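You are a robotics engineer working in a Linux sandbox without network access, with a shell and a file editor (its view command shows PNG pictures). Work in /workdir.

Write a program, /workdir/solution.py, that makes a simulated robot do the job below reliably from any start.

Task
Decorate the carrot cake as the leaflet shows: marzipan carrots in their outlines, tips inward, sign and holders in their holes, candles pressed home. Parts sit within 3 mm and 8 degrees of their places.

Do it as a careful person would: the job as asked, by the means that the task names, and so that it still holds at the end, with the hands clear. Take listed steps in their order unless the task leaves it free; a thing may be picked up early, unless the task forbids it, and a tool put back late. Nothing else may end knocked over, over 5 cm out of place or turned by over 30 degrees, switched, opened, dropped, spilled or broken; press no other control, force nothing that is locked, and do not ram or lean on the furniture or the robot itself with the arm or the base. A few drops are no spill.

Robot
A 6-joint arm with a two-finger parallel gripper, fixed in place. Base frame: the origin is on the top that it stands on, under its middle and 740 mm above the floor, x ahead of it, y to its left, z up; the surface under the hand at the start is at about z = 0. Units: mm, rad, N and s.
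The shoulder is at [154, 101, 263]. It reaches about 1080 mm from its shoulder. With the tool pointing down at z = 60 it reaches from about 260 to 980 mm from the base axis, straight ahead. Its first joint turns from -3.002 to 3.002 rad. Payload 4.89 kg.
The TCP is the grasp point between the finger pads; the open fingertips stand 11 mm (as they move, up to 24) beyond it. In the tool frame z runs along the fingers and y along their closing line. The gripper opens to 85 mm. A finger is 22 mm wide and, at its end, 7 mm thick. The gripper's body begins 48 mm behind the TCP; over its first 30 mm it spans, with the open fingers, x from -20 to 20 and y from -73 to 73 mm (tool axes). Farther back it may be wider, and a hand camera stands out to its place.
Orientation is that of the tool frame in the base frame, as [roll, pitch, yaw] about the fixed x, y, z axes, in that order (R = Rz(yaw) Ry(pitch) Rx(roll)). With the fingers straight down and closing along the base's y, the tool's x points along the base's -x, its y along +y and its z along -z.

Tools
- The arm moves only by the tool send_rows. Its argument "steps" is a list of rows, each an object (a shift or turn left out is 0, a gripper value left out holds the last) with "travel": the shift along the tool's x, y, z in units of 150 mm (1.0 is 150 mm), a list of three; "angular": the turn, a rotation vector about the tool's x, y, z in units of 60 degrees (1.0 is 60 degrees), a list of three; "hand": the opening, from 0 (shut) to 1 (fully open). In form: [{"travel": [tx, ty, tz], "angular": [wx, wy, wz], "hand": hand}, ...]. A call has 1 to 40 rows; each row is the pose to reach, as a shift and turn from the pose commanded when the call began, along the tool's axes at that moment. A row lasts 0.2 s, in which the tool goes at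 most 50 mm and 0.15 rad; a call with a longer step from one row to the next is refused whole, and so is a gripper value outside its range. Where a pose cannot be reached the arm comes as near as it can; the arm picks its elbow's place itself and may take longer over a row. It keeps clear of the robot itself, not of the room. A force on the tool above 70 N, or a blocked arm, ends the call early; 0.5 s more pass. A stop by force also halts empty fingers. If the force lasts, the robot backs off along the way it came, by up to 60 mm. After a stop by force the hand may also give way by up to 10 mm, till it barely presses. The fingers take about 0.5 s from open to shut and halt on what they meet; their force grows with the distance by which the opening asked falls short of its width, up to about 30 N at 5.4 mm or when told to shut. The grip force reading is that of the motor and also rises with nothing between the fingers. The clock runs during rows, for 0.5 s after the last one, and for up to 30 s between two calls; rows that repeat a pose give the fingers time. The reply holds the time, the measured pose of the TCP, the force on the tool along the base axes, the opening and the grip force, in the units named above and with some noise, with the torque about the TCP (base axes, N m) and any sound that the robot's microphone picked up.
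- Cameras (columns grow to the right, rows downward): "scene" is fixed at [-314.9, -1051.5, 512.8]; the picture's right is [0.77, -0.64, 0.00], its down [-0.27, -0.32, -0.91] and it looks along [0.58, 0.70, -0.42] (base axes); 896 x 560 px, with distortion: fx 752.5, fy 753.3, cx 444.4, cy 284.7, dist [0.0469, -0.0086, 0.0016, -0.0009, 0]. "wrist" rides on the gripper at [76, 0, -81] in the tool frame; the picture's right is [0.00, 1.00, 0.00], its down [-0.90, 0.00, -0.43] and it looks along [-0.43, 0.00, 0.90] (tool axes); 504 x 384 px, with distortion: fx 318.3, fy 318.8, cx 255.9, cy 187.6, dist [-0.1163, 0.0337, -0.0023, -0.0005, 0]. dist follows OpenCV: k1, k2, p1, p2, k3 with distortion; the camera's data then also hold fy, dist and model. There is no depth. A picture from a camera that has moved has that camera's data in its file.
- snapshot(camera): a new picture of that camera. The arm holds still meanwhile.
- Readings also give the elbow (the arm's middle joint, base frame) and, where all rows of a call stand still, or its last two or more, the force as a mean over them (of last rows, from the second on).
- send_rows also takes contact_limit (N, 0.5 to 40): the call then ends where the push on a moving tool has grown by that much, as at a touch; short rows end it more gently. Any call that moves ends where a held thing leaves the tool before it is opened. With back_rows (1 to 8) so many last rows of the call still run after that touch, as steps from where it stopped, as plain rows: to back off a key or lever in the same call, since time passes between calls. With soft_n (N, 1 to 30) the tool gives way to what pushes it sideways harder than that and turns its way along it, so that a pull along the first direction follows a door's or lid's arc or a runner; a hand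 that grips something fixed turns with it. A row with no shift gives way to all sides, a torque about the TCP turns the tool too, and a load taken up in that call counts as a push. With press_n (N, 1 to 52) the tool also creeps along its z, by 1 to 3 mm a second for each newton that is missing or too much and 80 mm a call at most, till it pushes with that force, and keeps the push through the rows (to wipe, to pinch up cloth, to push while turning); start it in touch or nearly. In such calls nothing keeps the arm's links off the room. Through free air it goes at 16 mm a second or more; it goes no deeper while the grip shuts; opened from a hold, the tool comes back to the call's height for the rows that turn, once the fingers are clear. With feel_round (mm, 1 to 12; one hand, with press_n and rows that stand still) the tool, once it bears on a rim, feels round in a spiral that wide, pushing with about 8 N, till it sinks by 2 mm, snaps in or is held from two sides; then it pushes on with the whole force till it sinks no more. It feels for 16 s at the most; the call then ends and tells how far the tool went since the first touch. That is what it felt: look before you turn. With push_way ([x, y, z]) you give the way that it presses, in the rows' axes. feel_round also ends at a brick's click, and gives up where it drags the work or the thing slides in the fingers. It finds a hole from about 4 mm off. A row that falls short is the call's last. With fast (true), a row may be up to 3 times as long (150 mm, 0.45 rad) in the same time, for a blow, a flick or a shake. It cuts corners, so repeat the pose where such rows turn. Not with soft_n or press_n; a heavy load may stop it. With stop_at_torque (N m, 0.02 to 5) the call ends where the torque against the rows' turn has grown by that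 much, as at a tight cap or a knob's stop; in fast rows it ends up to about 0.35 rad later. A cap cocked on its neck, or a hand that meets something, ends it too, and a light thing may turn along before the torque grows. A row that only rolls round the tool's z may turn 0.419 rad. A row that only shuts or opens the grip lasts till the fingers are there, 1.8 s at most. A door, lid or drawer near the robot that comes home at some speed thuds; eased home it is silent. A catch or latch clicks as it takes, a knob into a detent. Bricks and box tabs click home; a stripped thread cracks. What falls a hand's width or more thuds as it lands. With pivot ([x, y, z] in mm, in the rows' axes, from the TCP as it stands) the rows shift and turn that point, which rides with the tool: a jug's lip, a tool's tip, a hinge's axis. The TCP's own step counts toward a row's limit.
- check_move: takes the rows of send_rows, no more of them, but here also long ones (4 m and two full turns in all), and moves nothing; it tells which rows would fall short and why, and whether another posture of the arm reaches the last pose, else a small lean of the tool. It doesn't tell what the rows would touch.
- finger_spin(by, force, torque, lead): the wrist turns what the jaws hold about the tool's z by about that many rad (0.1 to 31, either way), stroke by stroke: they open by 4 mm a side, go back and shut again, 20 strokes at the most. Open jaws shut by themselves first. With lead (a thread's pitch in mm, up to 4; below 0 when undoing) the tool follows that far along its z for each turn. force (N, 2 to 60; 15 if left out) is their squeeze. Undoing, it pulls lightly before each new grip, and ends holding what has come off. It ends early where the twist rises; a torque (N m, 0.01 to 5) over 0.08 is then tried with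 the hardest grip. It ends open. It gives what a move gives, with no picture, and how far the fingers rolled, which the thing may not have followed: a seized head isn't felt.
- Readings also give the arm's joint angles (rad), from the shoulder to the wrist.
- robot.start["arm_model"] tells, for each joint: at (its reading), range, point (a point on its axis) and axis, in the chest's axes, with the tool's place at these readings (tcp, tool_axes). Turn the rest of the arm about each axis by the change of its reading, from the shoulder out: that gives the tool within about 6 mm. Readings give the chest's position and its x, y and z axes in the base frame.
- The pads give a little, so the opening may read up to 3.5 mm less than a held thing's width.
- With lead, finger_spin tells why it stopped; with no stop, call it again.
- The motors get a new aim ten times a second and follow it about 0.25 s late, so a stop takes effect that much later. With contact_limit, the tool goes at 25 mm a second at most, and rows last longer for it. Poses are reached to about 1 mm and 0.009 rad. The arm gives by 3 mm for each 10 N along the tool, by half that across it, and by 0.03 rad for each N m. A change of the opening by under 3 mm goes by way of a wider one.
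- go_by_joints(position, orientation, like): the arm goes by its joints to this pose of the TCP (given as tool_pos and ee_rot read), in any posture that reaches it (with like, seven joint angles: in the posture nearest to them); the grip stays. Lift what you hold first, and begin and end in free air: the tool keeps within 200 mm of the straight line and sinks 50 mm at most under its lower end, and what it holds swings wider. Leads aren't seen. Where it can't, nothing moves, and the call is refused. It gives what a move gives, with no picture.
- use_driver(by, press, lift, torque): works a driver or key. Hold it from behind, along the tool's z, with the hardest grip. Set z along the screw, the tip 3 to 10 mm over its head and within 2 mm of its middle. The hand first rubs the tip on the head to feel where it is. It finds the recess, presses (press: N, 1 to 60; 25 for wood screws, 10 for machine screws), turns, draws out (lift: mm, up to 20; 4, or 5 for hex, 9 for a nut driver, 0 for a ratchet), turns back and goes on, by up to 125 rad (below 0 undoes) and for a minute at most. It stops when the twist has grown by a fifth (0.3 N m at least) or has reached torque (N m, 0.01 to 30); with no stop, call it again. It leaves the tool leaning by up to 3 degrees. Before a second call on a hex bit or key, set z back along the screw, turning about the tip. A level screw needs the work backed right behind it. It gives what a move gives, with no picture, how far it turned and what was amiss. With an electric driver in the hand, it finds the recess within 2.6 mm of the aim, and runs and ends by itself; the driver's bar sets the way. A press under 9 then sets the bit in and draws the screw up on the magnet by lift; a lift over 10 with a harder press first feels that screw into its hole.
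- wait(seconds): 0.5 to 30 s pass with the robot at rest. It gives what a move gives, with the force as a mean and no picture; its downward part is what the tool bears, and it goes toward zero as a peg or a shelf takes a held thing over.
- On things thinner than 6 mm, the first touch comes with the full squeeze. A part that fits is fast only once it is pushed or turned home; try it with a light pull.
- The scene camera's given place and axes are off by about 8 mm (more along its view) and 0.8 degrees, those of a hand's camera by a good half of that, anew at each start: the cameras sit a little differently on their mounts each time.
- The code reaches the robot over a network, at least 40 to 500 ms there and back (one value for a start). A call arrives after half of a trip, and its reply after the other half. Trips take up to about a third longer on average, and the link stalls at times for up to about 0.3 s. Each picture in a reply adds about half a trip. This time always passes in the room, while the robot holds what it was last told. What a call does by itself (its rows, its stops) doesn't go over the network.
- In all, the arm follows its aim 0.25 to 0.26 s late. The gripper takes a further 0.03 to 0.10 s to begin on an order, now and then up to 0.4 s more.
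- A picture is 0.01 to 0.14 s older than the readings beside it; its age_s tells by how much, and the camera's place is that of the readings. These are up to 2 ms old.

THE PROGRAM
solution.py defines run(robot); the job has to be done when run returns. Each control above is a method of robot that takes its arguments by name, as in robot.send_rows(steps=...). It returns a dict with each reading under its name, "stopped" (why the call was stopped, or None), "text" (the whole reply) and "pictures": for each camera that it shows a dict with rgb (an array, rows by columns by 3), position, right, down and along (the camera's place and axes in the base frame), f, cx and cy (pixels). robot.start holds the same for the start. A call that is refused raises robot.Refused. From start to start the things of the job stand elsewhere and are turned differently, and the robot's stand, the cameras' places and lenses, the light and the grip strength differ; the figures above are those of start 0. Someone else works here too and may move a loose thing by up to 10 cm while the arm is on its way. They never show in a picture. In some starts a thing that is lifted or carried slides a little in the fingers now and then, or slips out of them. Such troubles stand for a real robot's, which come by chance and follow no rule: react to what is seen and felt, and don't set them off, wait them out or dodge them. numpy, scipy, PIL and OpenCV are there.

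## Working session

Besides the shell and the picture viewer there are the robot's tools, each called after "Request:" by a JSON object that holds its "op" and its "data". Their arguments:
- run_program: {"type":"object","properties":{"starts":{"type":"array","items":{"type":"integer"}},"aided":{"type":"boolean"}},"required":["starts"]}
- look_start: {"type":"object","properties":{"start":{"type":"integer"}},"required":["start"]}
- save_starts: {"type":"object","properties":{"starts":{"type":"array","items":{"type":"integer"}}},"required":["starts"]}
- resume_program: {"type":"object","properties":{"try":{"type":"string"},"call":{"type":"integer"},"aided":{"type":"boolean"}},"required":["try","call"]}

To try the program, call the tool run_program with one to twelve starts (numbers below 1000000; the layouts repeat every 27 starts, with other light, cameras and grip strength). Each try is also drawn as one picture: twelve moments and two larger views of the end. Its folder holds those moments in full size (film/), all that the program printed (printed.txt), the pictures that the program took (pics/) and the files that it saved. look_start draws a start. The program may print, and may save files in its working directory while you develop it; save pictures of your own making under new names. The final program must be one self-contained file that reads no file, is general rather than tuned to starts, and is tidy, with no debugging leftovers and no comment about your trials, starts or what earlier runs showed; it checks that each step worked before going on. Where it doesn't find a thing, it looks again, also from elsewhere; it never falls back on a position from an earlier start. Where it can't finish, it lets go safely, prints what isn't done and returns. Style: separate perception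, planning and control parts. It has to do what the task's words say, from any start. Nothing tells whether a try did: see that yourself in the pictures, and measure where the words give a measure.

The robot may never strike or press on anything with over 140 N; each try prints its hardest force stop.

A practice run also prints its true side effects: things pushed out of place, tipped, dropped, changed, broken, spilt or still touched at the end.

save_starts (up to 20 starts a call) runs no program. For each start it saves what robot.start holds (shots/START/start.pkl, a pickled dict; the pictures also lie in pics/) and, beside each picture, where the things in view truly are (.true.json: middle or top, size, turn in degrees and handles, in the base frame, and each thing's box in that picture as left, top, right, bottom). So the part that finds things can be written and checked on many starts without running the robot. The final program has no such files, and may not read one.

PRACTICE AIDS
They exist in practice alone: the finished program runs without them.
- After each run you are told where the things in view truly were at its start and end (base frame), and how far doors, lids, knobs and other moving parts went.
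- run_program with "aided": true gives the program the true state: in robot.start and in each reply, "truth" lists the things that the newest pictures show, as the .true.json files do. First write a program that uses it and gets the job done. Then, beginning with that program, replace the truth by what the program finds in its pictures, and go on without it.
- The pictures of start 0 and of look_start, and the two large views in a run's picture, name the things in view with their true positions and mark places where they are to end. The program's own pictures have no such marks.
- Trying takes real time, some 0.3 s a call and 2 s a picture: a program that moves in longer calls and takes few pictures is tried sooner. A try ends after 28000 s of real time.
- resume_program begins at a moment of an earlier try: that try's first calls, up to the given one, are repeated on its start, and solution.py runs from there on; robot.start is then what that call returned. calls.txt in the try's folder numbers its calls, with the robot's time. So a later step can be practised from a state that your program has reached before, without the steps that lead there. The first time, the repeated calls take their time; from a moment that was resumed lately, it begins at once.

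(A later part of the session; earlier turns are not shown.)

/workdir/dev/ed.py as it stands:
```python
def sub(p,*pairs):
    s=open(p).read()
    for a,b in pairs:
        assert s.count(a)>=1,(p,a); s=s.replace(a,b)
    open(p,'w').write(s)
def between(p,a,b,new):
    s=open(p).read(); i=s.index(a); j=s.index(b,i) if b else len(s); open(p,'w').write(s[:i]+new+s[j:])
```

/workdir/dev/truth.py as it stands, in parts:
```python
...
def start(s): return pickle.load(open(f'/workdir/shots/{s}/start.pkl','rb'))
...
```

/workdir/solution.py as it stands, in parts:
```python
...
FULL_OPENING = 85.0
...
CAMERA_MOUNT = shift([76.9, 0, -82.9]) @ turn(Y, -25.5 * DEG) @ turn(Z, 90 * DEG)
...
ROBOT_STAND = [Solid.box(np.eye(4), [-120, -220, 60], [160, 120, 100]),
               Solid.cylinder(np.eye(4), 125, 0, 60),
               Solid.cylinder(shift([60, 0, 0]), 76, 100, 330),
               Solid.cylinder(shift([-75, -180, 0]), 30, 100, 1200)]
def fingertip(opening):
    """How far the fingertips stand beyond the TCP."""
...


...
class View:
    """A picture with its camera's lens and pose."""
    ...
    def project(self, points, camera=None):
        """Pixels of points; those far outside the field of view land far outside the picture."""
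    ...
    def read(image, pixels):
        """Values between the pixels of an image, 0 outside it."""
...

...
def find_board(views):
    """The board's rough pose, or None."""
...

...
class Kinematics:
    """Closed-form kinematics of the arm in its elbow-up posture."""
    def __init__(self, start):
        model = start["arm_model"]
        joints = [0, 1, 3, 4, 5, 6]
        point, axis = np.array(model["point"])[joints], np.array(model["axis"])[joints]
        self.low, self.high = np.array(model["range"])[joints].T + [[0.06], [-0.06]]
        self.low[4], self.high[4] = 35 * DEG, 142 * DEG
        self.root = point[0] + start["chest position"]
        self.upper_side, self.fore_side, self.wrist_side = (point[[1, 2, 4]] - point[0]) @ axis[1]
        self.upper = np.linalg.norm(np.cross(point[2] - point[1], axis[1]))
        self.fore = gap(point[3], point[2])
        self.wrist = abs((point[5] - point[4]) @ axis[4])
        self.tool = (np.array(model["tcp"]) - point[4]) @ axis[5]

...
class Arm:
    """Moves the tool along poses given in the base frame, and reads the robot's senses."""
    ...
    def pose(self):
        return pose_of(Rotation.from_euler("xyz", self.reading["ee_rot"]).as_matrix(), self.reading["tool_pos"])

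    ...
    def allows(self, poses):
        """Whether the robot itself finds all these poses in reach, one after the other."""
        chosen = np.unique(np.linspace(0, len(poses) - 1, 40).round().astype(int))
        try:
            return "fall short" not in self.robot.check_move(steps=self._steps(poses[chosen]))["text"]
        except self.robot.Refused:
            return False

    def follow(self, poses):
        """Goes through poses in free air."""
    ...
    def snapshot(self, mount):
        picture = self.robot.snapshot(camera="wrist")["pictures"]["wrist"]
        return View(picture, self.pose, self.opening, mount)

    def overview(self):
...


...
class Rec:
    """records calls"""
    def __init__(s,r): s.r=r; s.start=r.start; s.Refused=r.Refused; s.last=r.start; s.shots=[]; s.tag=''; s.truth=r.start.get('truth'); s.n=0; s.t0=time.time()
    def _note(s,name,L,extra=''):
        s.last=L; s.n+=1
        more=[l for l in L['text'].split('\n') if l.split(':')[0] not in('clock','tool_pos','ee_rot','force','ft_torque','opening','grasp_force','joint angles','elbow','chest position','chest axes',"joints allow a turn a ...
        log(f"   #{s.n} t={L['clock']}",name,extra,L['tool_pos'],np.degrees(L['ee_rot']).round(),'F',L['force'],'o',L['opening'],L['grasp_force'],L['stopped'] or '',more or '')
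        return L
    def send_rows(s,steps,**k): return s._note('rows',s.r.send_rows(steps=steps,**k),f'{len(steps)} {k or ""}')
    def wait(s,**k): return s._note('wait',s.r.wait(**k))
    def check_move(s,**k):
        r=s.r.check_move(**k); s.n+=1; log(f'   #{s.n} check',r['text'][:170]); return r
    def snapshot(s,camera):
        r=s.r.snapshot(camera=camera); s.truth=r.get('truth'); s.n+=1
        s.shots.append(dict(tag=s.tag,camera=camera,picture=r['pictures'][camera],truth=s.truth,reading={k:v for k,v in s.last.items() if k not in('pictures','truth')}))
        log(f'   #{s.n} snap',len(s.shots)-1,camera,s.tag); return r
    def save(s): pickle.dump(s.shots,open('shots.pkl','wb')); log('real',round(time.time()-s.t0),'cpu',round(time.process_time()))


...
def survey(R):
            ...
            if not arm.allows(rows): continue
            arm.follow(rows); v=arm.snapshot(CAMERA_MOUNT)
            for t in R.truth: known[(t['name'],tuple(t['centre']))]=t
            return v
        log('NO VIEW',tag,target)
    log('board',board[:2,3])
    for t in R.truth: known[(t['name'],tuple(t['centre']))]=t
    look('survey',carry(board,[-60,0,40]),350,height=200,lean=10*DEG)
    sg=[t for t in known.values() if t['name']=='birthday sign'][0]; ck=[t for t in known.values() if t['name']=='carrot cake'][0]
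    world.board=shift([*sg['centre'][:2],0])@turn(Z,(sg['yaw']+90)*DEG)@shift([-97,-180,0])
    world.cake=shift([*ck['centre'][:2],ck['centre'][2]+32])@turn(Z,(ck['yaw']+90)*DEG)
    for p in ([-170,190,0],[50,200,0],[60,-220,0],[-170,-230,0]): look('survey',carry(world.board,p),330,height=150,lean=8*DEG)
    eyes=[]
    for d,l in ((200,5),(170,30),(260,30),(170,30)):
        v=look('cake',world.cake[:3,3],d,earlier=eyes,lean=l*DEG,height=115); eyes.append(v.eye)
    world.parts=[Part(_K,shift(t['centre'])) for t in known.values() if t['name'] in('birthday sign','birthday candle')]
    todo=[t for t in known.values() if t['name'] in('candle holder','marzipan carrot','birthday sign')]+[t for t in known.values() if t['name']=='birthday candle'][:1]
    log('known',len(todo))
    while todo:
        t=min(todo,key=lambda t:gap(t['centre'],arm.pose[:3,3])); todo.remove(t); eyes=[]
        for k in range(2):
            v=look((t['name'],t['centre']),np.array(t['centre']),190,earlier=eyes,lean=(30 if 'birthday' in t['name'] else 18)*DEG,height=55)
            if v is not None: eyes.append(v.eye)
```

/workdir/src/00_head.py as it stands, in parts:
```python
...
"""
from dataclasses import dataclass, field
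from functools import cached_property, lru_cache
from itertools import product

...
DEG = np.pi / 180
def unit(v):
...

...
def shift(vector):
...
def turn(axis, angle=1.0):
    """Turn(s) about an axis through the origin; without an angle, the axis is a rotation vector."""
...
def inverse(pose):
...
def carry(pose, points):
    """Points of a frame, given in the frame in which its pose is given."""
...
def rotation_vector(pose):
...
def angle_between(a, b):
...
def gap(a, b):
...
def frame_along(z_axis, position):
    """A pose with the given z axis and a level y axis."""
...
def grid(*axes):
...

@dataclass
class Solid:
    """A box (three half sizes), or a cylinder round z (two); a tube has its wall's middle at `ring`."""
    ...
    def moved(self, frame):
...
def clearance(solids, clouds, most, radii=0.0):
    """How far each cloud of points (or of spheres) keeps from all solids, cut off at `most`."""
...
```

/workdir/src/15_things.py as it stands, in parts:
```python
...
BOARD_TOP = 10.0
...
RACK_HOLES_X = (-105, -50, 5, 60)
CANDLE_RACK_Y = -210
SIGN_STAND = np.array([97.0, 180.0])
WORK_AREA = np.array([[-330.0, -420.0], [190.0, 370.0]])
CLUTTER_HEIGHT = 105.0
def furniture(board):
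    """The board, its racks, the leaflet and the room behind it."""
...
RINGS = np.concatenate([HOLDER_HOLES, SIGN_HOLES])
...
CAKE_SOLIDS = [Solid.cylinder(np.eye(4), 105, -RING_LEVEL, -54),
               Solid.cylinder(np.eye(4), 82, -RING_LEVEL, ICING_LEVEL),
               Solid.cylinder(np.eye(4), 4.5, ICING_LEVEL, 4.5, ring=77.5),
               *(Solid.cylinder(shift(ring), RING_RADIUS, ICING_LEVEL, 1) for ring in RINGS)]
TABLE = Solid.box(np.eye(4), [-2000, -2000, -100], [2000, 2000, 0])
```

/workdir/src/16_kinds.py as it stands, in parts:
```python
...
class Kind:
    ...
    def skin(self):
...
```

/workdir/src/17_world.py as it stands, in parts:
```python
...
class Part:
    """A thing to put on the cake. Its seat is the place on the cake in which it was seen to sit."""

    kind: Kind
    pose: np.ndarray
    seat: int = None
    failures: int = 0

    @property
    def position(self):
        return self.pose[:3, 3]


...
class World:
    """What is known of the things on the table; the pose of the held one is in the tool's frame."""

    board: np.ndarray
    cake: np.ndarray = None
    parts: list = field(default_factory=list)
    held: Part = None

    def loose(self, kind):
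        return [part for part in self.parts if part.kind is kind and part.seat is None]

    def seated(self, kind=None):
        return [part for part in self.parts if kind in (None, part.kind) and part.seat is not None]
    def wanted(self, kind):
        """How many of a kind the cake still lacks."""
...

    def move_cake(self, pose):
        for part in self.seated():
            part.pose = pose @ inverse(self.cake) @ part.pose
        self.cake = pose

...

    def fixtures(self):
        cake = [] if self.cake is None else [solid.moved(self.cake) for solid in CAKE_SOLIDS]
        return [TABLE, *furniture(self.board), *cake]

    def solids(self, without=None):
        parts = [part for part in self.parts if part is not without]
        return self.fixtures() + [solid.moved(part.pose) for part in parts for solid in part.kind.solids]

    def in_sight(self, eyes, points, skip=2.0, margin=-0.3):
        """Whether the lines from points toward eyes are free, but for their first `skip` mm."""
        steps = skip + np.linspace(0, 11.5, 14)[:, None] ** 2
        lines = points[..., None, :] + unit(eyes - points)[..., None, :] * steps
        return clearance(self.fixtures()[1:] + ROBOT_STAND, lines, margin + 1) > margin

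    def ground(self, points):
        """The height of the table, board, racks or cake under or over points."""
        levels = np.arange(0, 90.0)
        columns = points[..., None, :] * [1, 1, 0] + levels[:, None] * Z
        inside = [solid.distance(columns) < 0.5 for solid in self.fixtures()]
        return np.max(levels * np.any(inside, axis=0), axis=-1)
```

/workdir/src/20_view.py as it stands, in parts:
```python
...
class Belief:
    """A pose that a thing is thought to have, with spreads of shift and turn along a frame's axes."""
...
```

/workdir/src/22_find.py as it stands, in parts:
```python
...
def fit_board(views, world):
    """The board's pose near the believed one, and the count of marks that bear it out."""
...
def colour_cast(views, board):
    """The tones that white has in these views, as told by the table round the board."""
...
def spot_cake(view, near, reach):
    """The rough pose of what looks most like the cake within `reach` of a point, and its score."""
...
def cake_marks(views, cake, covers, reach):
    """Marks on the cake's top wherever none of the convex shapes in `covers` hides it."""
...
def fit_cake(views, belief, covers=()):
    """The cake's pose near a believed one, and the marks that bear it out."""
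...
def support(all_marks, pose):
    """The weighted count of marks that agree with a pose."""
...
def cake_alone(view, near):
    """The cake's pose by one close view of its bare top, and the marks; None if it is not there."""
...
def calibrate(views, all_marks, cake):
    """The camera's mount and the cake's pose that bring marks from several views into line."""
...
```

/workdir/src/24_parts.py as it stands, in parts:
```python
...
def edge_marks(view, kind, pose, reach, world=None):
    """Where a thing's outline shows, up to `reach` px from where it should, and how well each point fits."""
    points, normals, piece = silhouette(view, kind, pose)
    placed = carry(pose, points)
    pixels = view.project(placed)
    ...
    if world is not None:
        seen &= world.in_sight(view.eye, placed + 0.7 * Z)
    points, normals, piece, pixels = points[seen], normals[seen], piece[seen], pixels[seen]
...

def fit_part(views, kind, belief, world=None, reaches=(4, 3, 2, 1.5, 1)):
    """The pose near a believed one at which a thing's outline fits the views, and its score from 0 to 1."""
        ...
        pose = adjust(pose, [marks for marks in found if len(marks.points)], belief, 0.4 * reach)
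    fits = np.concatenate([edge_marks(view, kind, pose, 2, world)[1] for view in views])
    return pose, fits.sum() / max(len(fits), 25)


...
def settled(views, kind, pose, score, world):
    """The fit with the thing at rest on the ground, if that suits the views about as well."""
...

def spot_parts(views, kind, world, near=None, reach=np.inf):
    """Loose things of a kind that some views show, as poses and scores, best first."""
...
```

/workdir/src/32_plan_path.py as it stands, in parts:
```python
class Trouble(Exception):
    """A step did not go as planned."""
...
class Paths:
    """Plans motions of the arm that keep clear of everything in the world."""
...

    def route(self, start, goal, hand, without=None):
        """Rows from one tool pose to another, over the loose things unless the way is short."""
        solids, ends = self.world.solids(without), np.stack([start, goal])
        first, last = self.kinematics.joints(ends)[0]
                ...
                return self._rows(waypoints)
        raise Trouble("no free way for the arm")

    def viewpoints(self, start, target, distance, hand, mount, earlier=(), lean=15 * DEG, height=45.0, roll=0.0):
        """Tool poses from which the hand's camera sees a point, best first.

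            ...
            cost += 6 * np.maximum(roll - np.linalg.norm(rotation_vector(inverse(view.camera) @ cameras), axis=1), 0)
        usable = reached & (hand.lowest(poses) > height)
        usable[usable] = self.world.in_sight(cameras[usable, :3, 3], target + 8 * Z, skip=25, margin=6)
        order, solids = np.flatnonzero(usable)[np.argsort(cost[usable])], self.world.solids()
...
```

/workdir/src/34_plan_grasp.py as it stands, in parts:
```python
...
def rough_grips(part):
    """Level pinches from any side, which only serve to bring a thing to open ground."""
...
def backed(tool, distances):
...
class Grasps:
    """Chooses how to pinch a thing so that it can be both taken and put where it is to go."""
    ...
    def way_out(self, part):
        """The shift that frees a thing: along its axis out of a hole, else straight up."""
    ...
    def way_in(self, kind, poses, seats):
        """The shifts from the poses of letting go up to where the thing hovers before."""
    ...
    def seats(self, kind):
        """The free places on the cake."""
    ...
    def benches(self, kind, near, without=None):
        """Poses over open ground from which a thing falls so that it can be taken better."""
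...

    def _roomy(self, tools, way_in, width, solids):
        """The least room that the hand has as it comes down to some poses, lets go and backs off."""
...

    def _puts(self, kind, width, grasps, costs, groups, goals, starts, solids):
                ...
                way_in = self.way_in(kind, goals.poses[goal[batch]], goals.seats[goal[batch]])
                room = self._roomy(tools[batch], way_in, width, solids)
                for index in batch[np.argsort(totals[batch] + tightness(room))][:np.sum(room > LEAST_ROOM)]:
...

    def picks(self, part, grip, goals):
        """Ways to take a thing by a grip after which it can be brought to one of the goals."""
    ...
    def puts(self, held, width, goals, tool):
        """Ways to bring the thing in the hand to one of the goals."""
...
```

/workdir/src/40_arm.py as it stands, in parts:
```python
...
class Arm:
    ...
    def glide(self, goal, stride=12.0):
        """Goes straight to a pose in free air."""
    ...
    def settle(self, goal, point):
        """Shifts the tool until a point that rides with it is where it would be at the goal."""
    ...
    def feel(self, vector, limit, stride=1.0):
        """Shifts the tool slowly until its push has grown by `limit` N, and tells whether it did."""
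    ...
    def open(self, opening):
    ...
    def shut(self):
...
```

```bash
cd /workdir && ./py - <<'E'
from ed import *
between('src/17_world.py','    def fixtures(self):','    def ground(','''    def fixtures(self):
        board = [] if self.board is None else furniture(self.board)
        cake = [] if self.cake is None else [solid.moved(self.cake) for solid in CAKE_SOLIDS]
        return [TABLE, *board, *cake]

    def solids(self, *without):
        parts = [part for part in self.parts if part not in without]
        return self.fixtures() + [solid.moved(part.pose) for part in parts for solid in part.kind.solids]

    def near(self, kind, point, reach):
        """The known parts of a kind within reach of a point, nearest first."""
        parts = [part for part in self.parts if part.kind is kind and gap(part.position, point) < reach]
        return sorted(parts, key=lambda part: gap(part.position, point))

    def in_sight(self, eyes, points, without=(), skip=2.0, margin=-0.3):
        """Whether the lines from points toward eyes are free, but for their first `skip` mm."""
        steps = skip + np.linspace(0, 11.5, 18)[:, None] ** 2
        lines = points[..., None, :] + unit(eyes - points)[..., None, :] * steps
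        unsure = [part for part in self.parts if not part.sure]
        return clearance(self.solids(*without, *unsure)[1:] + ROBOT_STAND, lines, margin + 1) > margin

''')
sub('src/17_world.py',("    failures: int = 0\n","    sure: bool = True\n    failures: int = 0\n"),("    board: np.ndarray\n","    board: np.ndarray = None\n"))
sub('src/24_parts.py',("seen &= world.in_sight(view.eye, placed + 0.7 * Z)","seen &= world.in_sight(view.eye, placed + 0.7 * Z, world.near(kind, pose[:3, 3], 20)[:1])"),
('''    fits = np.concatenate([edge_marks(view, kind, pose, 2, world)[1] for view in views])
    return pose, fits.sum() / max(len(fits), 25)
''','''    fits = agreement(views, kind, pose, world)
    return pose, fits.sum() / max(len(fits), 25)
'''),('''def fit_part(''','''def agreement(views, kind, pose, world=None):
    """How well each point of a thing's outline that is in sight fits the views, from 0 to 1."""
    return np.concatenate([edge_marks(view, kind, pose, 2, world)[1] for view in views])


def fit_part('''))
sub('src/32_plan_path.py',("def route(self, start, goal, hand, without=None):","def route(self, start, goal, hand):"),("self.world.solids(without), np.stack","self.world.solids(), np.stack"),
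 ("target + 8 * Z, skip=25, margin=6)","target + 8 * Z, under, skip=25, margin=6)"),
 ("        usable = reached & (hand","        under = [part for part in self.world.parts if part.seat is not None or gap(part.position, target) < 15]\n        usable = reached & (hand"))
sub('src/15_things.py',("[190.0, 370.0]","[175.0, 370.0]"))
sub('src/34_plan_grasp.py',("def _roomy(","def room_to_put("),("self._roomy(","self.room_to_put("))
E
cat > src/50_scout.py <<'E'


class Pilot:
    """Brings the hand from one place to another."""

    def __init__(self, arm, paths):
        self.arm, self.paths, self.world = arm, paths, paths.world

    @property
    def hand(self):
        held = self.world.held
        return Hand(self.arm.opening) if held is None else Hand(self.arm.opening, carry(held.pose, held.kind.skin))

    def travel(self, goal, then=()):
        """Goes to a pose if there is a way, and one on through some more poses; tells whether it went."""
        rows = self.paths.route(self.arm.pose, goal, self.hand)
        if rows is None or not self.arm.allows(np.array([*rows, *then])):
            return False
        self.arm.follow(rows)
        return True


class Scout:
    """Takes the hand's camera round, and keeps what is known of the world up to date."""

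    CALIBRATION_VIEWS = ((190, 5), (170, 35), (250, 35), (170, 35), (220, 35))
    SEARCH_ROUNDS = 3

    def __init__(self, pilot):
        self.pilot, self.arm, self.world = pilot, pilot.arm, pilot.world
        self.mount, self.cast = CAMERA_MOUNT, None
        self.cells = grid(*(np.arange(low + 10, high, 20) for low, high in WORK_AREA.T), [0])
        self.looks = np.zeros(len(self.cells), int)

    def view(self):
        view = self.arm.snapshot(self.mount)
        view.cast = view.cast if self.cast is None else self.cast
        return view

    def look(self, target, distance, **manner):
        """A view of a point, or None if the arm can get to no place from which it shows."""
        hand = self.pilot.hand if self.world.held else Hand(FULL_OPENING)
        for farther in (1, 1.35):
            poses = self.pilot.paths.viewpoints(self.arm.pose, target, distance * farther, hand, self.mount, **manner)
            if any(self.pilot.travel(pose) for pose in islice(poses, 10)):
                if not self.world.held:
                    self.arm.open(FULL_OPENING)
                return self.view()
        return None

    def looks_at(self, target, distance, leans, earlier=(), **manner):
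        """Views of a point from different sides."""
        views = []
        for lean in leans:
            views.append(self.look(target, distance, earlier=[*earlier, *views], lean=lean * DEG, **manner))
            if views[-1] is None:
                raise Trouble("the camera cannot get there")
        return views

    # ---- The board, the cake and the camera's own place

    def get_bearings(self, first_overview):
        self._find_board(first_overview)
        for _ in range(3):
            views = self._calibrate(self._find_cake())
            if views:
                break
        else:
            raise Trouble("the cake's top does not show clearly")
        self.cast = colour_cast(views, self.world.board)
        for view in views:
            view.cast = self.cast
        self.world.board = fit_board(views, self.world)[0]
        homes = [(SIGN, [*SIGN_STAND, BOARD_TOP - SIGN_FOOT])]
        homes += [(CANDLE, [x, CANDLE_RACK_Y, BOARD_TOP - CANDLE_FOOT]) for x in RACK_HOLES_X]
        self.world.parts += [Part(kind, self.world.board @ shift(home)) for kind, home in homes]
        for view in views:
            self._notice(view)

    def _find_board(self, overview):
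        views = [overview]
        for heading in np.array([0, -45, 45, -80, 80]) * DEG:
            self.world.board = find_board(views)
            if self.world.board is not None:
                view = self.look(carry(self.world.board, [-60, 0, 40]), 350, height=200, lean=10 * DEG)
                if view is not None:
                    view.cast = self.cast = colour_cast([view], self.world.board)
                    self.world.board, count = fit_board([view], self.world)
                    if count > 30:
                        self.first_view = view
                        return
            self.world.board = None
            view = self.look(carry(turn(Z, heading), 500 * X), 440, height=290)
            views = views[1:] + [self.arm.overview() if view is None else view]
        raise Trouble("the board is nowhere to be seen")

    def _find_cake(self):
        """The cake's rough pose, by wide views over the board."""
        for place in ([-60, 0], [-60, 0], [-150, 150], [-150, -150], [20, 180], [20, -180]):
            target = carry(self.world.board, [*place, 40])
            view, self.first_view = self.first_view or self.look(target, 350, height=200), None
            if view is not None:
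                cake, score = spot_cake(view, target, 280)
                if score > 0.1:
                    return cake
        raise Trouble("the cake is nowhere to be seen")

    def _calibrate(self, rough):
        """Measures the camera's mount and the cake's pose together; gives the views, or None if they disagree."""
        self.world.cake, views, marks = rough, [], []
        for distance, lean in self.CALIBRATION_VIEWS:
            view = self.look(rough[:3, 3], distance, earlier=views, lean=lean * DEG, height=115, roll=75 * DEG)
            found = view and cake_alone(view, rough[:3, 3])
            if found:
                views.append(view)
                self.world.cake, marks = found[0], marks + found[1]
        if len(views) < 4:
            return None
        _, cake = calibrate(views, marks, self.world.cake)
        marks = cake_marks(views, cake, (), 3)
        mount, cake = calibrate(views, marks, cake)
        if min(support([some for some in marks if some.view is view], cake) for view in views) < 35:
            return None
        self.mount, self.world.cake = mount, cake
        return views

    def _covers(self, view):
        """Convex shapes that may hide the cake's top."""
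        things = [(part.kind, part.pose) for part in self.world.seated()]
        things += [(held.kind, view.tool @ held.pose) for held in [self.world.held] if held]
        return [carry(pose, points) for kind, pose in things for _, points in kind.pieces]

    def _cake_in(self, views, guess, spread):
        """The cake's pose near a guess, if the views bear one out."""
        move = guess @ inverse(self.world.cake)
        covers = [carry(move, points) for points in self._covers(views[-1])]
        cake, marks = fit_cake(views, Belief(guess, spread, guess), covers)
        return cake if support(marks, cake) > 16 * len(views) else None

    def cake_stayed(self, view):
        """Whether a view shows the cake where it was."""
        cake = self._cake_in([view], self.world.cake, [2, 2, 0.3, 0.003, 0.003, 0.03])
        return cake is not None and np.abs(carry(cake, RINGS) - carry(self.world.cake, RINGS)).max() < 1.0

    def track_cake(self):
        """Measures the cake's pose anew, wherever it is now, and gives the views that show it."""
        guess = self.world.cake
        for _ in range(4):
            views = self.looks_at(guess[:3, 3], 200, (20, 20), height=115)
            cake = self._cake_in(views, guess, [3, 3, 1, 0.01, 0.01, 0.03])
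            if cake is None:
                cake = self._cake_in(views, spot_cake(views[-1], guess[:3, 3], 120)[0], [10, 10, 6, 0.1, 0.1, 0.1])
            if cake is not None:
                self.world.move_cake(cake)
                return views
            guess = self._find_cake()
            self.world.move_cake(guess)
        raise Trouble("the cake's top does not show clearly")

    def inspect(self):
        """Looks at everything on the cake; what is not in its place counts as loose again."""
        views = self.track_cake()
        for part in self.world.seated():
            pose, score = fit_part(views, part.kind, Belief(part.pose, [2, 2, 2, 0.08, 0.08, 0.08]), self.world)
            self.report(part, pose, score)

    def report(self, part, pose, score):
        pass

    # ---- Loose things

    def _sought(self):
        return [kind for kind in LEAFLET_ORDER
                if sum(part.kind is kind and part.sure for part in self.world.parts) < len(kind.seats)]

    def _notice(self, view, least_score=0.56):
        """Adds the loose things that a view shows, and marks off the ground that it shows."""
        for kind in self._sought():
            for pose, score in spot_parts([view], kind, self.world):
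                if score > least_score and all(gap(pose[:3, 3], part.position) > 18 for part in self.world.parts):
                    self.world.parts.append(Part(kind, pose, sure=False))
        points = carry(self.world.board, self.cells + 16 * Z)
        shown = view.read(cv2.erode(view.clear, np.ones((21, 21)), borderValue=0), view.project(points)) > 0.9
        shown &= (np.linalg.norm(view.eye - points, axis=1) < 440) & (angle_between(view.eye - points, Z) < 48 * DEG)
        self.looks += shown & self.world.in_sight(view.eye, points)

    def search(self, kind, count):
        """Looks over the table, least seen parts first, until so many loose things of a kind are known."""
        points = carry(self.world.board, self.cells + 16 * Z)
        walls = [solid.moved(self.world.cake) for solid in CAKE_SOLIDS[1:2]] + ROBOT_STAND[1:2]
        self.looks[clearance(walls, points[:, None], 1) < 0] = self.SEARCH_ROUNDS
        likely = np.exp(-np.linalg.norm((self.cells - [-40, 0, 0]) / [200, 330, 1], axis=1) ** 2)
        apart = np.linalg.norm(self.cells[:, None] - self.cells, axis=-1)
        while len(self.world.loose(kind)) < count and self.looks.min() < self.SEARCH_ROUNDS:
            done = self.looks.min()
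            worth = np.exp(-(apart / 130) ** 2) @ (likely * (self.looks == done))
            cell = np.argmax(worth * (self.looks == done))
            view = self.look(points[cell], 320 - 40 * done, height=125, lean=(8 + 12 * done) * DEG)
            if view is not None:
                self._notice(view, 0.56 - 0.08 * done)
            self.looks[(apart[cell] < 65) & (self.looks == done)] += 1

    def expect(self, kind, pose):
        """Takes note that a thing has come down about here."""
        part = Part(kind, pose, sure=False)
        self.world.parts.append(part)
        self.looks[:] = 0
        return part

    def examine(self, part):
        """Measures a loose thing and its neighbours from close by; gives the views, or None if it is gone."""
        tall = part.position[2] - self.world.ground(part.position) > 15
        views = self.looks_at(part.position, 190, (40, 40) if tall and part.kind is not HOLDER else (20, 20), height=55)
        middle = part.position.copy()
        for kind in {part.kind, CARROT, HOLDER}:
            fits = [fit_part(views, kind, Belief(known.pose, [3, 3, 2, 0.1, 0.1, 0.1]), self.world)
                    for known in self.world.near(kind, middle, 15) if known.sure and known.seat is None]
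            fits = [settled(views, kind, *fit, self.world) for fit in fits]
            if kind is not part.kind or not fits or fits[0][1] < 0.6 or kind in (CARROT, HOLDER):
                fits += spot_parts(views, kind, self.world, middle, 110 if kind is part.kind else 65)
            self._merge(kind, fits, part)
        return views if part in self.world.parts else None

    def _merge(self, kind, fits, examined):
        """Brings the known things of a kind into line with fresh fits."""
        confirmed = []
        for pose, score in sorted(fits, key=lambda fit: -fit[1]):
            if score > 0.48 and all(gap(pose[:3, 3], other.position) > 12 for other in confirmed):
                known = [part for part in self.world.near(kind, pose[:3, 3], 25) if part not in confirmed]
                if not known:
                    known = [Part(kind, pose, sure=False)]
                    self.world.parts += known
                if known[0].seat is None:
                    known[0].pose = upright_frame(kind, pose)
                    known[0].sure |= known[0] is examined
                confirmed.append(known[0])
        if examined.kind is kind and examined not in confirmed:
            self.world.parts.remove(examined)
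            self.looks *= not examined.sure

    def find(self, kind):
        """A loose thing of a kind, freshly measured, and the views of it."""
        for _ in range(12):
            self.search(kind, 1)
            if not self.world.loose(kind):
                break
            part = min(self.world.loose(kind), key=lambda part: (part.failures, gap(part.position, self.arm.pose[:3, 3])))
            part.failures += 1
            views = self.examine(part)
            if views:
                part.failures -= 1
                return part, views
        raise Missing(f"no further {kind.name} is to be seen")

    def confirm(self, part, views):
        """Refines a thing's pose by a view from where the hand is, and makes sure that it is still there."""
        view = self.view()
        pose, score = fit_part([*views, view], part.kind, Belief(part.pose, [1, 1, 1, 0.05, 0.05, 0.05]),
                               self.world, (1.5, 1))
        fits = agreement([view], part.kind, pose, self.world)
        if len(fits) > 20 and fits.mean() < 0.3:
            raise Trouble(f"the {part.kind.name} is no longer where it was")
        pose = settled([*views, view], part.kind, pose, score, self.world)[0]
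        part.pose = nearest_spin(part.kind, pose, part.pose)

    def in_hand(self, view):
        """The pose in the tool's frame of the held thing, as a view shows it."""
        held = self.world.held
        belief = Belief(view.tool @ held.pose, [2.5, 0.3, 2.5, 0.04, 0.1, 0.04], view.tool)
        pose, score = fit_part([view], held.kind, belief)
        self.report(held, inverse(view.tool) @ pose, score)
        return held.pose
E
cat > src/60_hands.py <<'E'


class Hands:
    """Takes things, and puts them on the cake or down on open ground."""

    PROBES = np.array([[0, 0], [0, 0], [1.6, 0], [-1.6, 0], [0, 1.6], [0, -1.6], [3.2, 0], [-3.2, 0]])

    def __init__(self, scout, grasps):
        self.scout, self.grasps = scout, grasps
        self.pilot, self.arm, self.world = scout.pilot, scout.arm, scout.world
        self.grip = None

    def take(self, part, pick, views):
        """Lifts a thing; tells False, without having moved, if the arm cannot go that way."""
        arm, pad = self.arm, fingertip(pick.grip.width) * Z
        tool, far = backed(part.pose @ pick.grasp, [0, Grasps.STAND_OFF])
        arm.open(min(pick.opening, arm.order))
        if not self.pilot.travel(far, then=[tool]):
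            return False
        arm.open(pick.opening)
        self.scout.confirm(part, views)
        tool, near, far = backed(part.pose @ pick.grasp, [0, 12, Grasps.STAND_OFF])
        arm.glide(far)
        if not (self._reach(near, pad, 5.0) and self._reach(tool, pad, 2.0) and self._pinch(pick.grip)):
            arm.open(pick.opening)
            arm.glide(far)
            raise Trouble(f"the fingers did not get hold of the {part.kind.name}")
        lifted = shift(self.grasps.way_out(part)) @ arm.pose
        self.world.parts.remove(part)
        self.world.held, self.grip = Part(part.kind, inverse(pick.grasp), failures=part.failures), pick.grip
        arm.glide(lifted, 4.0)
        arm.glide(backed(lifted, [50])[0])
        return True

    def _reach(self, goal, point, stride):
        """Feels the way to a pose, and tells whether nothing was in the way."""
        if self.arm.feel(carry(goal, point) - carry(self.arm.pose, point), 4.0, stride):
            return gap(carry(goal, point), carry(self.arm.pose, point)) < 1.0
        self.arm.settle(goal, point)
        return True

    def _pinch(self, grip):
        self.arm.shut()
        return self.arm.holding and (grip.rough or -4 < self.arm.opening - grip.width < 2)

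    def _hover(self, goals):
        """Brings the held thing over one of the goals, and gives that."""
        held = self.world.held
        for put in islice(self.grasps.puts(held, self.arm.opening, goals, self.arm.pose), 12):
            tool = put.pose @ inverse(held.pose)
            over = shift(self.grasps.way_in(held.kind, put.pose, put.seat)) @ tool
            if self.pilot.travel(over, then=backed(tool, [0, Grasps.STAND_OFF])):
                self.arm.glide(over)
                return put
        raise Trouble(f"the hand cannot bring the {held.kind.name} there")

    def _let_go(self):
        self.arm.open(min(self.arm.opening + 1 + Grasps.LET_GO, FULL_OPENING))
        self.world.held = None

    def _back_off(self):
        self.arm.glide(backed(self.arm.pose, [25])[0], 5.0)
        self.arm.glide(backed(self.arm.pose, [Grasps.STAND_OFF - 25])[0])

    def _lower(self, put, probe):
        """Lowers the held thing into its seat, and tells whether it got there; if not, it lifts it again."""
        arm, held, up = self.arm, self.world.held, put.pose[:3, 2]
        foot = carry(held.pose, held.kind.skin[:, 2].min() * Z)
        beside = unit(np.cross(up, arm.pose[:3, 1]))
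        tool = shift(probe[0] * beside + probe[1] * np.cross(up, beside)) @ put.pose @ inverse(held.pose)
        rise, over = max(held.kind.depth - put.drop, 0) + 5, arm.pose
        arm.glide(shift(rise * up) @ tool, 5.0)
        arm.settle(shift(rise * up) @ tool, foot)
        arm.heard = ""
        arm.feel(-(rise + (2 if held.kind.depth and not put.drop else 0.3)) * up, 3.0)
        if not arm.holding:
            raise Trouble(f"the {held.kind.name} has left the fingers")
        short = (carry(arm.pose, foot) - carry(tool, foot)) @ up
        if held.kind is CANDLE and "snap" not in arm.heard and short < 5:
            arm.feel(-4 * up, 8.0)
        if "snap" in arm.heard or (short < 3 and held.kind is not CANDLE):
            return True
        arm.glide(shift((rise - short) * up) @ arm.pose, 4.0)
        arm.glide(over)
        return False

    def seat(self):
        """Puts the held thing into a free place on the cake."""
        held, tracked = self.world.held, False
        for probe in self.PROBES:
            put = self._hover(self.grasps.seats(held.kind))
            view = self.scout.view()
            held.pose = self.scout.in_hand(view)
            if not tracked and not self.scout.cake_stayed(view):
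                self.scout.track_cake()
                tracked = True
            elif self._lower(put, probe):
                self._let_go()
                self.world.parts.append(Part(held.kind, put.pose @ shift(-put.drop * Z), put.seat, failures=held.failures))
                self._back_off()
                return
        raise Trouble(f"the {held.kind.name} does not go into its place")

    def set_down(self):
        """Puts the held thing down on open ground."""
        held = self.world.held
        put = self._hover(self.grasps.benches(held.kind, self.arm.pose[:3, 3] * [1, 1, 0]))
        self.arm.feel((put.pose @ inverse(held.pose) - self.arm.pose)[:3, 3], 2.0, 1.5)
        self._let_go()
        self.scout.expect(held.kind, put.pose).failures = held.failures
        self._back_off()

    def recover(self):
        """Leaves the hand empty after a mishap."""
        if self.world.held and self.arm.holding:
            self.set_down()
        elif self.world.held:
            lost = self.arm.pose @ self.world.held.pose
            lost[2, 3] = self.world.ground(lost[:3, 3]) + 8
            self.scout.expect(self.world.held.kind, lost)
            self.world.held = None


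# ======================================================================================
# The job
# ======================================================================================


class Job:
    """Fills the places on the cake, sort by sort."""

    def __init__(self, robot):
        self.world = World()
        paths = Paths(Kinematics(robot.start), self.world)
        self.grasps = Grasps(paths)
        self.scout = Scout(Pilot(Arm(robot), paths))
        self.hands = Hands(self.scout, self.grasps)
        self.overview = View(robot.start["pictures"]["scene"])

    def _take(self, part, views, grips, goals):
        return any(self.hands.take(part, pick, views)
                   for grip in grips for pick in islice(self.grasps.picks(part, grip, goals), 8))

    def _advance(self, kind):
        """Seats one thing of a kind, or lays one so that it can be seated next."""
        part, views = self.scout.find(kind)
        part.failures += 1
        if self._take(part, views, kind.grips, self.grasps.seats(kind)):
            self.hands.seat()
            self.scout.inspect()
        elif self._take(part, views, [*kind.grips, *rough_grips(part)], self.grasps.benches(kind, part.position, part)):
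            self.world.held.failures -= 1
            self.hands.set_down()

    def work(self):
        self.scout.get_bearings(self.overview)
        for kind in (CARROT, HOLDER):
            self.scout.search(kind, len(kind.seats))
        turns = Counter()
        while kind := next((kind for kind in LEAFLET_ORDER if self.world.wanted(kind)), None):
            turns[kind] += 1
            if turns[kind] > 8 + 3 * len(kind.seats):
                raise Trouble(f"too many tries with the {kind.name}")
            try:
                self._advance(kind)
            except Trouble as trouble:
                print(f"Trying again: {trouble}.")
                self.hands.recover()


def run(robot):
    job = Job(robot)
    try:
        job.work()
        print("The cake is decorated.")
    except (Trouble, Missing) as trouble:
        left = ", ".join(f"{job.world.wanted(kind)} {kind.name}(s)" for kind in LEAFLET_ORDER if job.world.wanted(kind))
        print(f"Stopped: {trouble}. Not on the cake: {left}.")
E
./py - <<'E'
from ed import *
sub('src/00_head.py',("from itertools import product","from itertools import islice, product"),("from dataclasses import","from collections import Counter\nfrom dataclasses import"))
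sub('src/32_plan_path.py',('''        raise Trouble("no free way for the arm")''','        return None'),("unless the way is short.","unless the way is short; or None."),
('''@dataclass
class Hand:''','''class Missing(Exception):
    """A thing that the job needs cannot be found."""


@dataclass
class Hand:'''))
sub('src/24_parts.py',('''def spot_parts(''','''def upright_frame(kind, pose):
    """The pose of a round thing with its y axis level, if it lies; any other pose as it is."""
    return frame_along(pose[:3, 2], pose[:3, 3]) if kind.round and abs(pose[2, 2]) < 0.95 else pose


def nearest_spin(kind, pose, earlier):
    """The pose of a round thing turned about its axis as it was earlier; any other pose as it is."""
    relative = inverse(pose) @ earlier
    return pose @ turn(Z, kind.round * np.arctan2(relative[1, 0] - relative[0, 1], relative[0, 0] + relative[1, 1]))


def spot_parts('''))
sub('src/50_scout.py',("self.mount, self.cast = CAMERA_MOUNT, None","self.mount, self.cast, self.first_view = CAMERA_MOUNT, None, None"))
E
cat > dev/rec.py <<'E'
import pickle,time,traceback,builtins
np.set_printoptions(suppress=True,linewidth=200,precision=1)
_f=open('log.txt','w')
def log(*a): _f.write(' '.join(map(str,a))+'\n'); _f.flush()
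def print(*a): log('PRINT',*a); builtins.print(*a)
class Rec:
    """records calls"""
    def __init__(s,r): s.r=r; s.start=r.start; s.Refused=r.Refused; s.last=r.start; s.shots=[]; s.tag=''; s.truth=r.start.get('truth'); s.n=0; s.t0=time.time(); s.job=None
    def _note(s,name,L,extra=''):
        s.last=L; s.n+=1
        more=[l for l in L['text'].split('\n') if l.split(':')[0] not in('clock','tool_pos','ee_rot','force','ft_torque','opening','grasp_force','joint angles','elbow','chest position','chest axes',"joints allow a turn about the tool's z of")]
        log(f"   #{s.n} t={L['clock']}",name,extra,L['tool_pos'],np.degrees(L['ee_rot']).round(),'F',L['force'],'o',L['opening'],L['grasp_force'],('STOP '+str(L['stopped'])) if L['stopped'] else '',more or '')
        return L
    def send_rows(s,steps,**k): return s._note('rows',s.r.send_rows(steps=steps,**k),f'{len(steps)} {k or ""}')
    def wait(s,**k): return s._note('wait',s.r.wait(**k))
    def check_move(s,**k):
        r=s.r.check_move(**k); s.n+=1
        if 'fall short' in r['text']: log(f'   #{s.n} check REFUSED',r['text'][:200])
        return r
    def snapshot(s,camera):
        r=s.r.snapshot(camera=camera); s.truth=r.get('truth'); s.n+=1; w=s.job.world; pk=lambda p:p and (p.kind.name,p.pose.copy(),p.seat,p.sure)
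        tag=[f.name for f in traceback.extract_stack() if f.name in('_find_board','_find_cake','_calibrate','search','examine','confirm','track_cake','inspect','seat','set_down','take')]
        s.shots.append(dict(tag='/'.join(tag),n=s.n,camera=camera,picture=r['pictures'][camera],truth=s.truth,reading={k:v for k,v in s.last.items() if k not in('pictures','truth')},
            board=w.board,cake=w.cake,parts=[pk(p) for p in w.parts],held=pk(w.held),mount=s.job.scout.mount,cast=s.job.scout.cast))
        log(f'   #{s.n} snap',len(s.shots)-1,camera,s.shots[-1]['tag']); return r
    def save(s): pickle.dump(s.shots,open('shots.pkl','wb')); log('real',round(time.time()-s.t0),'cpu',round(time.process_time()),'shots',len(s.shots),'clock',s.last['clock'])
NAMES={'carrot':('marzipan carrot',[-5,0,0]),'holder':('candle holder',[0,0,-9.5]),'sign':('birthday sign',[0,0,-20]),'candle':('birthday candle',[0,0,0])}
def vs_truth(kind,pose):
    if not R.truth: return ''
    name,mid=NAMES[kind.name]; c=carry(pose,mid); T=[t for t in R.truth if t['name']==name]
    if not T: return 'truth none'
    t=min(T,key=lambda t:gap(t['centre'],c)); return f"err {c-t['centre']} ttilt {t['tilt']} tyaw {t['yaw']}"
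def desc(kind,pose):
    ax=pose[:3,2 if kind.round else 0]
    return f"{kind.name} {pose[:3,3]} tilt {np.degrees(angle_between(pose[:3,2],Z)):.0f} yaw {np.degrees(np.arctan2(ax[1],ax[0])):.0f} {vs_truth(kind,pose)}"
def delta(a,b): E=inverse(a)@b; return f"{E[:3,3]} {np.degrees(rotation_vector(E))}"
def lean(T): return '%d%s'%(np.degrees(angle_between(T[:3,2],-Z)),'^' if T[2,0]>0.1 else 'v' if T[2,0]<-0.1 else '')
def wrap(cls,name,after=None,before=None):
    f=getattr(cls,name)
    def g(self,*a,**k):
        if before: before(self,*a,**k)
        r=f(self,*a,**k)
        if after: after(self,r,*a,**k)
        return r
    setattr(cls,name,g)
def _bear(s,r,*a):
    log('BEARINGS mount',delta(CAMERA_MOUNT,s.mount),'cake',s.world.cake[:3,3],np.degrees(rotation_vector(s.world.cake)),'board',s.world.board[:2,3],[t for t in R.truth or [] if 'cake' in t['name']][:1] and [(t['centre'],t['yaw']) for t in R.truth if 'cake' in t['name']])
wrap(Scout,'get_bearings',_bear)
wrap(Scout,'examine',lambda s,r,p:log('EXAMINE',desc(p.kind,p.pose) if r else f'{p.kind.name} {p.position} GONE'))
wrap(Scout,'confirm',lambda s,r,p,v:log('CONFIRM',desc(p.kind,p.pose)))
wrap(Scout,'cake_stayed',lambda s,r,v:r or log('CAKE NOT CONFIRMED'))
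wrap(World,'move_cake',before=lambda s,p:log('CAKE',delta(s.cake,p)))
def _take(s,part,pick,views):
    g=pick.grip; c=carry(inverse(pick.grasp),g.frame[:3,3])
    log('TAKE',part.kind.name,'grip',part.kind.grips.index(g) if g in part.kind.grips else 'rough',f'w{g.width:.0f} o{pick.opening:.0f}',lean(part.pose@pick.grasp),f'pad({c[0]:.0f},{fingertip(g.width)-c[2]:.0f})')
wrap(Hands,'take',before=_take,after=lambda s,r,*a:log('TOOK',r,s.arm.opening))
wrap(Hands,'_hover',lambda s,r,g:log('HOVER seat',r.seat,'drop',r.drop,lean(s.arm.pose),'part tilt %.0f'%np.degrees(angle_between(r.pose[:3,2],Z))))
wrap(Hands,'_lower',lambda s,r,put,probe:log('LOWERED',r,probe,s.arm.heard))
def _report(s,part,pose,score):
    if part is s.world.held: log('INHAND %.2f'%score,'shift',(pose-part.pose)[:3,3],np.degrees(rotation_vector(pose@inverse(part.pose))),'prior',vs_truth(part.kind,s.arm.pose@part.pose))
    else: log('  SEATED',part.kind.name,part.seat,'%.2f'%score,delta(s.world.cake@part.kind.seats[part.seat],nearest_spin(part.kind,pose,s.world.cake)),vs_truth(part.kind,pose))
Scout.report=_report
_run=run; _init=Job.__init__
def _ji(s,r): R.job=s; _init(s,r)
Job.__init__=_ji
def run(robot):
    global R
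    R=Rec(robot)
    try: _run(R)
    except Exception: log(traceback.format_exc()); builtins.print('CRASHED')
    R.save()
E
./py dev/build.py dev/rec.py; python3 -m pyflakes solution.py 2>/dev/null | head
```

```text
2051 lines
```

Request:
{"op": "run_program", "data": {"starts": [12,7], "aided": true}}

```text
start 12: the program ran to its end; ended at 536 s after 345 calls; force stops 0; side effects: ck holder0 is still touched; picture: runs/012_start12/film.png
truly, at the start (base frame, mm): carrot cake middle [530.0, -138.0, 44.0], turned -170.0 degrees; candle holder middle [289.0, -123.0, 17.0], turned 48.0 degrees; candle holder middle [119.0, -392.0, 8.0], turned 116.0 degrees; candle holder middle [469.0, -309.0, 18.0], turned -128.0 degrees; candle holder middle [214.0, -377.0, 8.0], turned -170.0 degrees; marzipan carrot middle [780.0, -437.0, 7.0], turned -11.0 degrees; marzipan carrot middle [772.0, -201.0, 7.0], turned -139.0 degrees; marzipan carrot middle [588.0, -434.0, 17.0], turned 20.0 degrees; birthday sign middle [660.0, -409.0, 48.0], turned -180.0 degrees; birthday candle middle [270.0, -207.0, 41.0], turned 0.0 degrees; birthday candle middle [270.0, -262.0, 41.0], turned 0.0 degrees; birthday candle middle [270.0, -317.0, 41.0], turned 0.0 degrees; birthday candle middle [270.0, -372.0, 41.0], turned 0.0 degrees; cake board middle [480.0, -312.0, 16.0], turned -180.0 degrees; leaflet middle [480.0, -572.0, 133.0], turned 180.0 degrees
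truly, at the end (base frame, mm): carrot cake middle [530.0, -138.0, 44.0], turned -170.0 degrees; candle holder middle [485.0, -99.0, 119.0], turned 105.0 degrees; candle holder middle [119.0, -392.0, 8.0], turned 116.0 degrees; candle holder middle [500.0, -179.0, 79.0], turned 143.0 degrees; candle holder middle [214.0, -377.0, 8.0], turned -170.0 degrees; marzipan carrot middle [522.0, -91.0, 78.0], turned 101.0 degrees; marzipan carrot middle [487.0, -142.0, 83.0], turned -170.0 degrees; marzipan carrot middle [572.0, -126.0, 81.0], turned 10.0 degrees; birthday sign middle [660.0, -409.0, 48.0], turned -180.0 degrees; birthday candle middle [270.0, -207.0, 41.0], turned 0.0 degrees; birthday candle middle [270.0, -262.0, 41.0], turned 0.0 degrees; birthday candle middle [270.0, -317.0, 41.0], turned 0.0 degrees; birthday candle middle [270.0, -372.0, 41.0], turned 0.0 degrees; cake board middle [480.0, -312.0, 16.0], turned -180.0 degrees
Trying again: the holder does not go into its place.
Stopped: the hand cannot bring the holder there. Not on the cake: 3 holder(s), 1 sign(s), 4 candle(s).

start 7: the program ran to its end; ended at 1209 s after 735 calls; force stops 0; side effects: none; picture: runs/012_start7/film.png
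truly, at the start (base frame, mm): carrot cake middle [518.0, -147.0, 46.0], turned -45.0 degrees; candle holder middle [778.0, -314.0, 17.0], turned -33.0 degrees; candle holder middle [579.0, -14.0, 18.0], turned 114.0 degrees; candle holder middle [756.0, -272.0, 8.0], turned -91.0 degrees; candle holder middle [709.0, -356.0, 17.0], turned -71.0 degrees; marzipan carrot middle [337.0, -225.0, 7.0], turned 138.0 degrees; marzipan carrot middle [291.0, -173.0, 7.0], turned -39.0 degrees; marzipan carrot middle [386.0, 50.0, 17.0], turned -175.0 degrees; birthday sign middle [459.0, 48.0, 48.0], turned -45.0 degrees; birthday candle middle [592.0, -370.0, 41.0], turned 135.0 degrees; birthday candle middle [631.0, -331.0, 41.0], turned 135.0 degrees; birthday candle middle [670.0, -292.0, 41.0], turned 135.0 degrees; birthday candle middle [709.0, -253.0, 41.0], turned 135.0 degrees; cake board middle [518.0, -147.0, 16.0], turned -45.0 degrees; leaflet middle [701.0, 37.0, 133.0], turned -45.0 degrees
truly, at the end (base frame, mm): carrot cake middle [518.0, -147.0, 46.0], turned -45.0 degrees; candle holder middle [571.0, -147.0, 77.0], turned -39.0 degrees; candle holder middle [518.0, -201.0, 77.0], turned 170.0 degrees; candle holder middle [518.0, -93.0, 77.0], turned 164.0 degrees; candle holder middle [464.0, -147.0, 77.0], turned 84.0 degrees; marzipan carrot middle [487.0, -178.0, 85.0], turned -135.0 degrees; marzipan carrot middle [549.0, -179.0, 85.0], turned -46.0 degrees; marzipan carrot middle [487.0, -116.0, 85.0], turned 137.0 degrees; birthday sign middle [563.0, -101.0, 92.0], turned -45.0 degrees; birthday candle middle [464.0, -147.0, 115.0], turned 137.0 degrees; birthday candle middle [518.0, -93.0, 115.0], turned 135.0 degrees; birthday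 candle middle [571.0, -147.0, 115.0], turned 149.0 degrees; birthday candle middle [518.0, -201.0, 115.0], turned 134.0 degrees; cake board middle [518.0, -147.0, 16.0], turned -45.0 degrees; leaflet middle [701.0, 37.0, 133.0], turned -45.0 degrees
Trying again: the fingers did not get hold of the carrot.
The cake is decorated.
```

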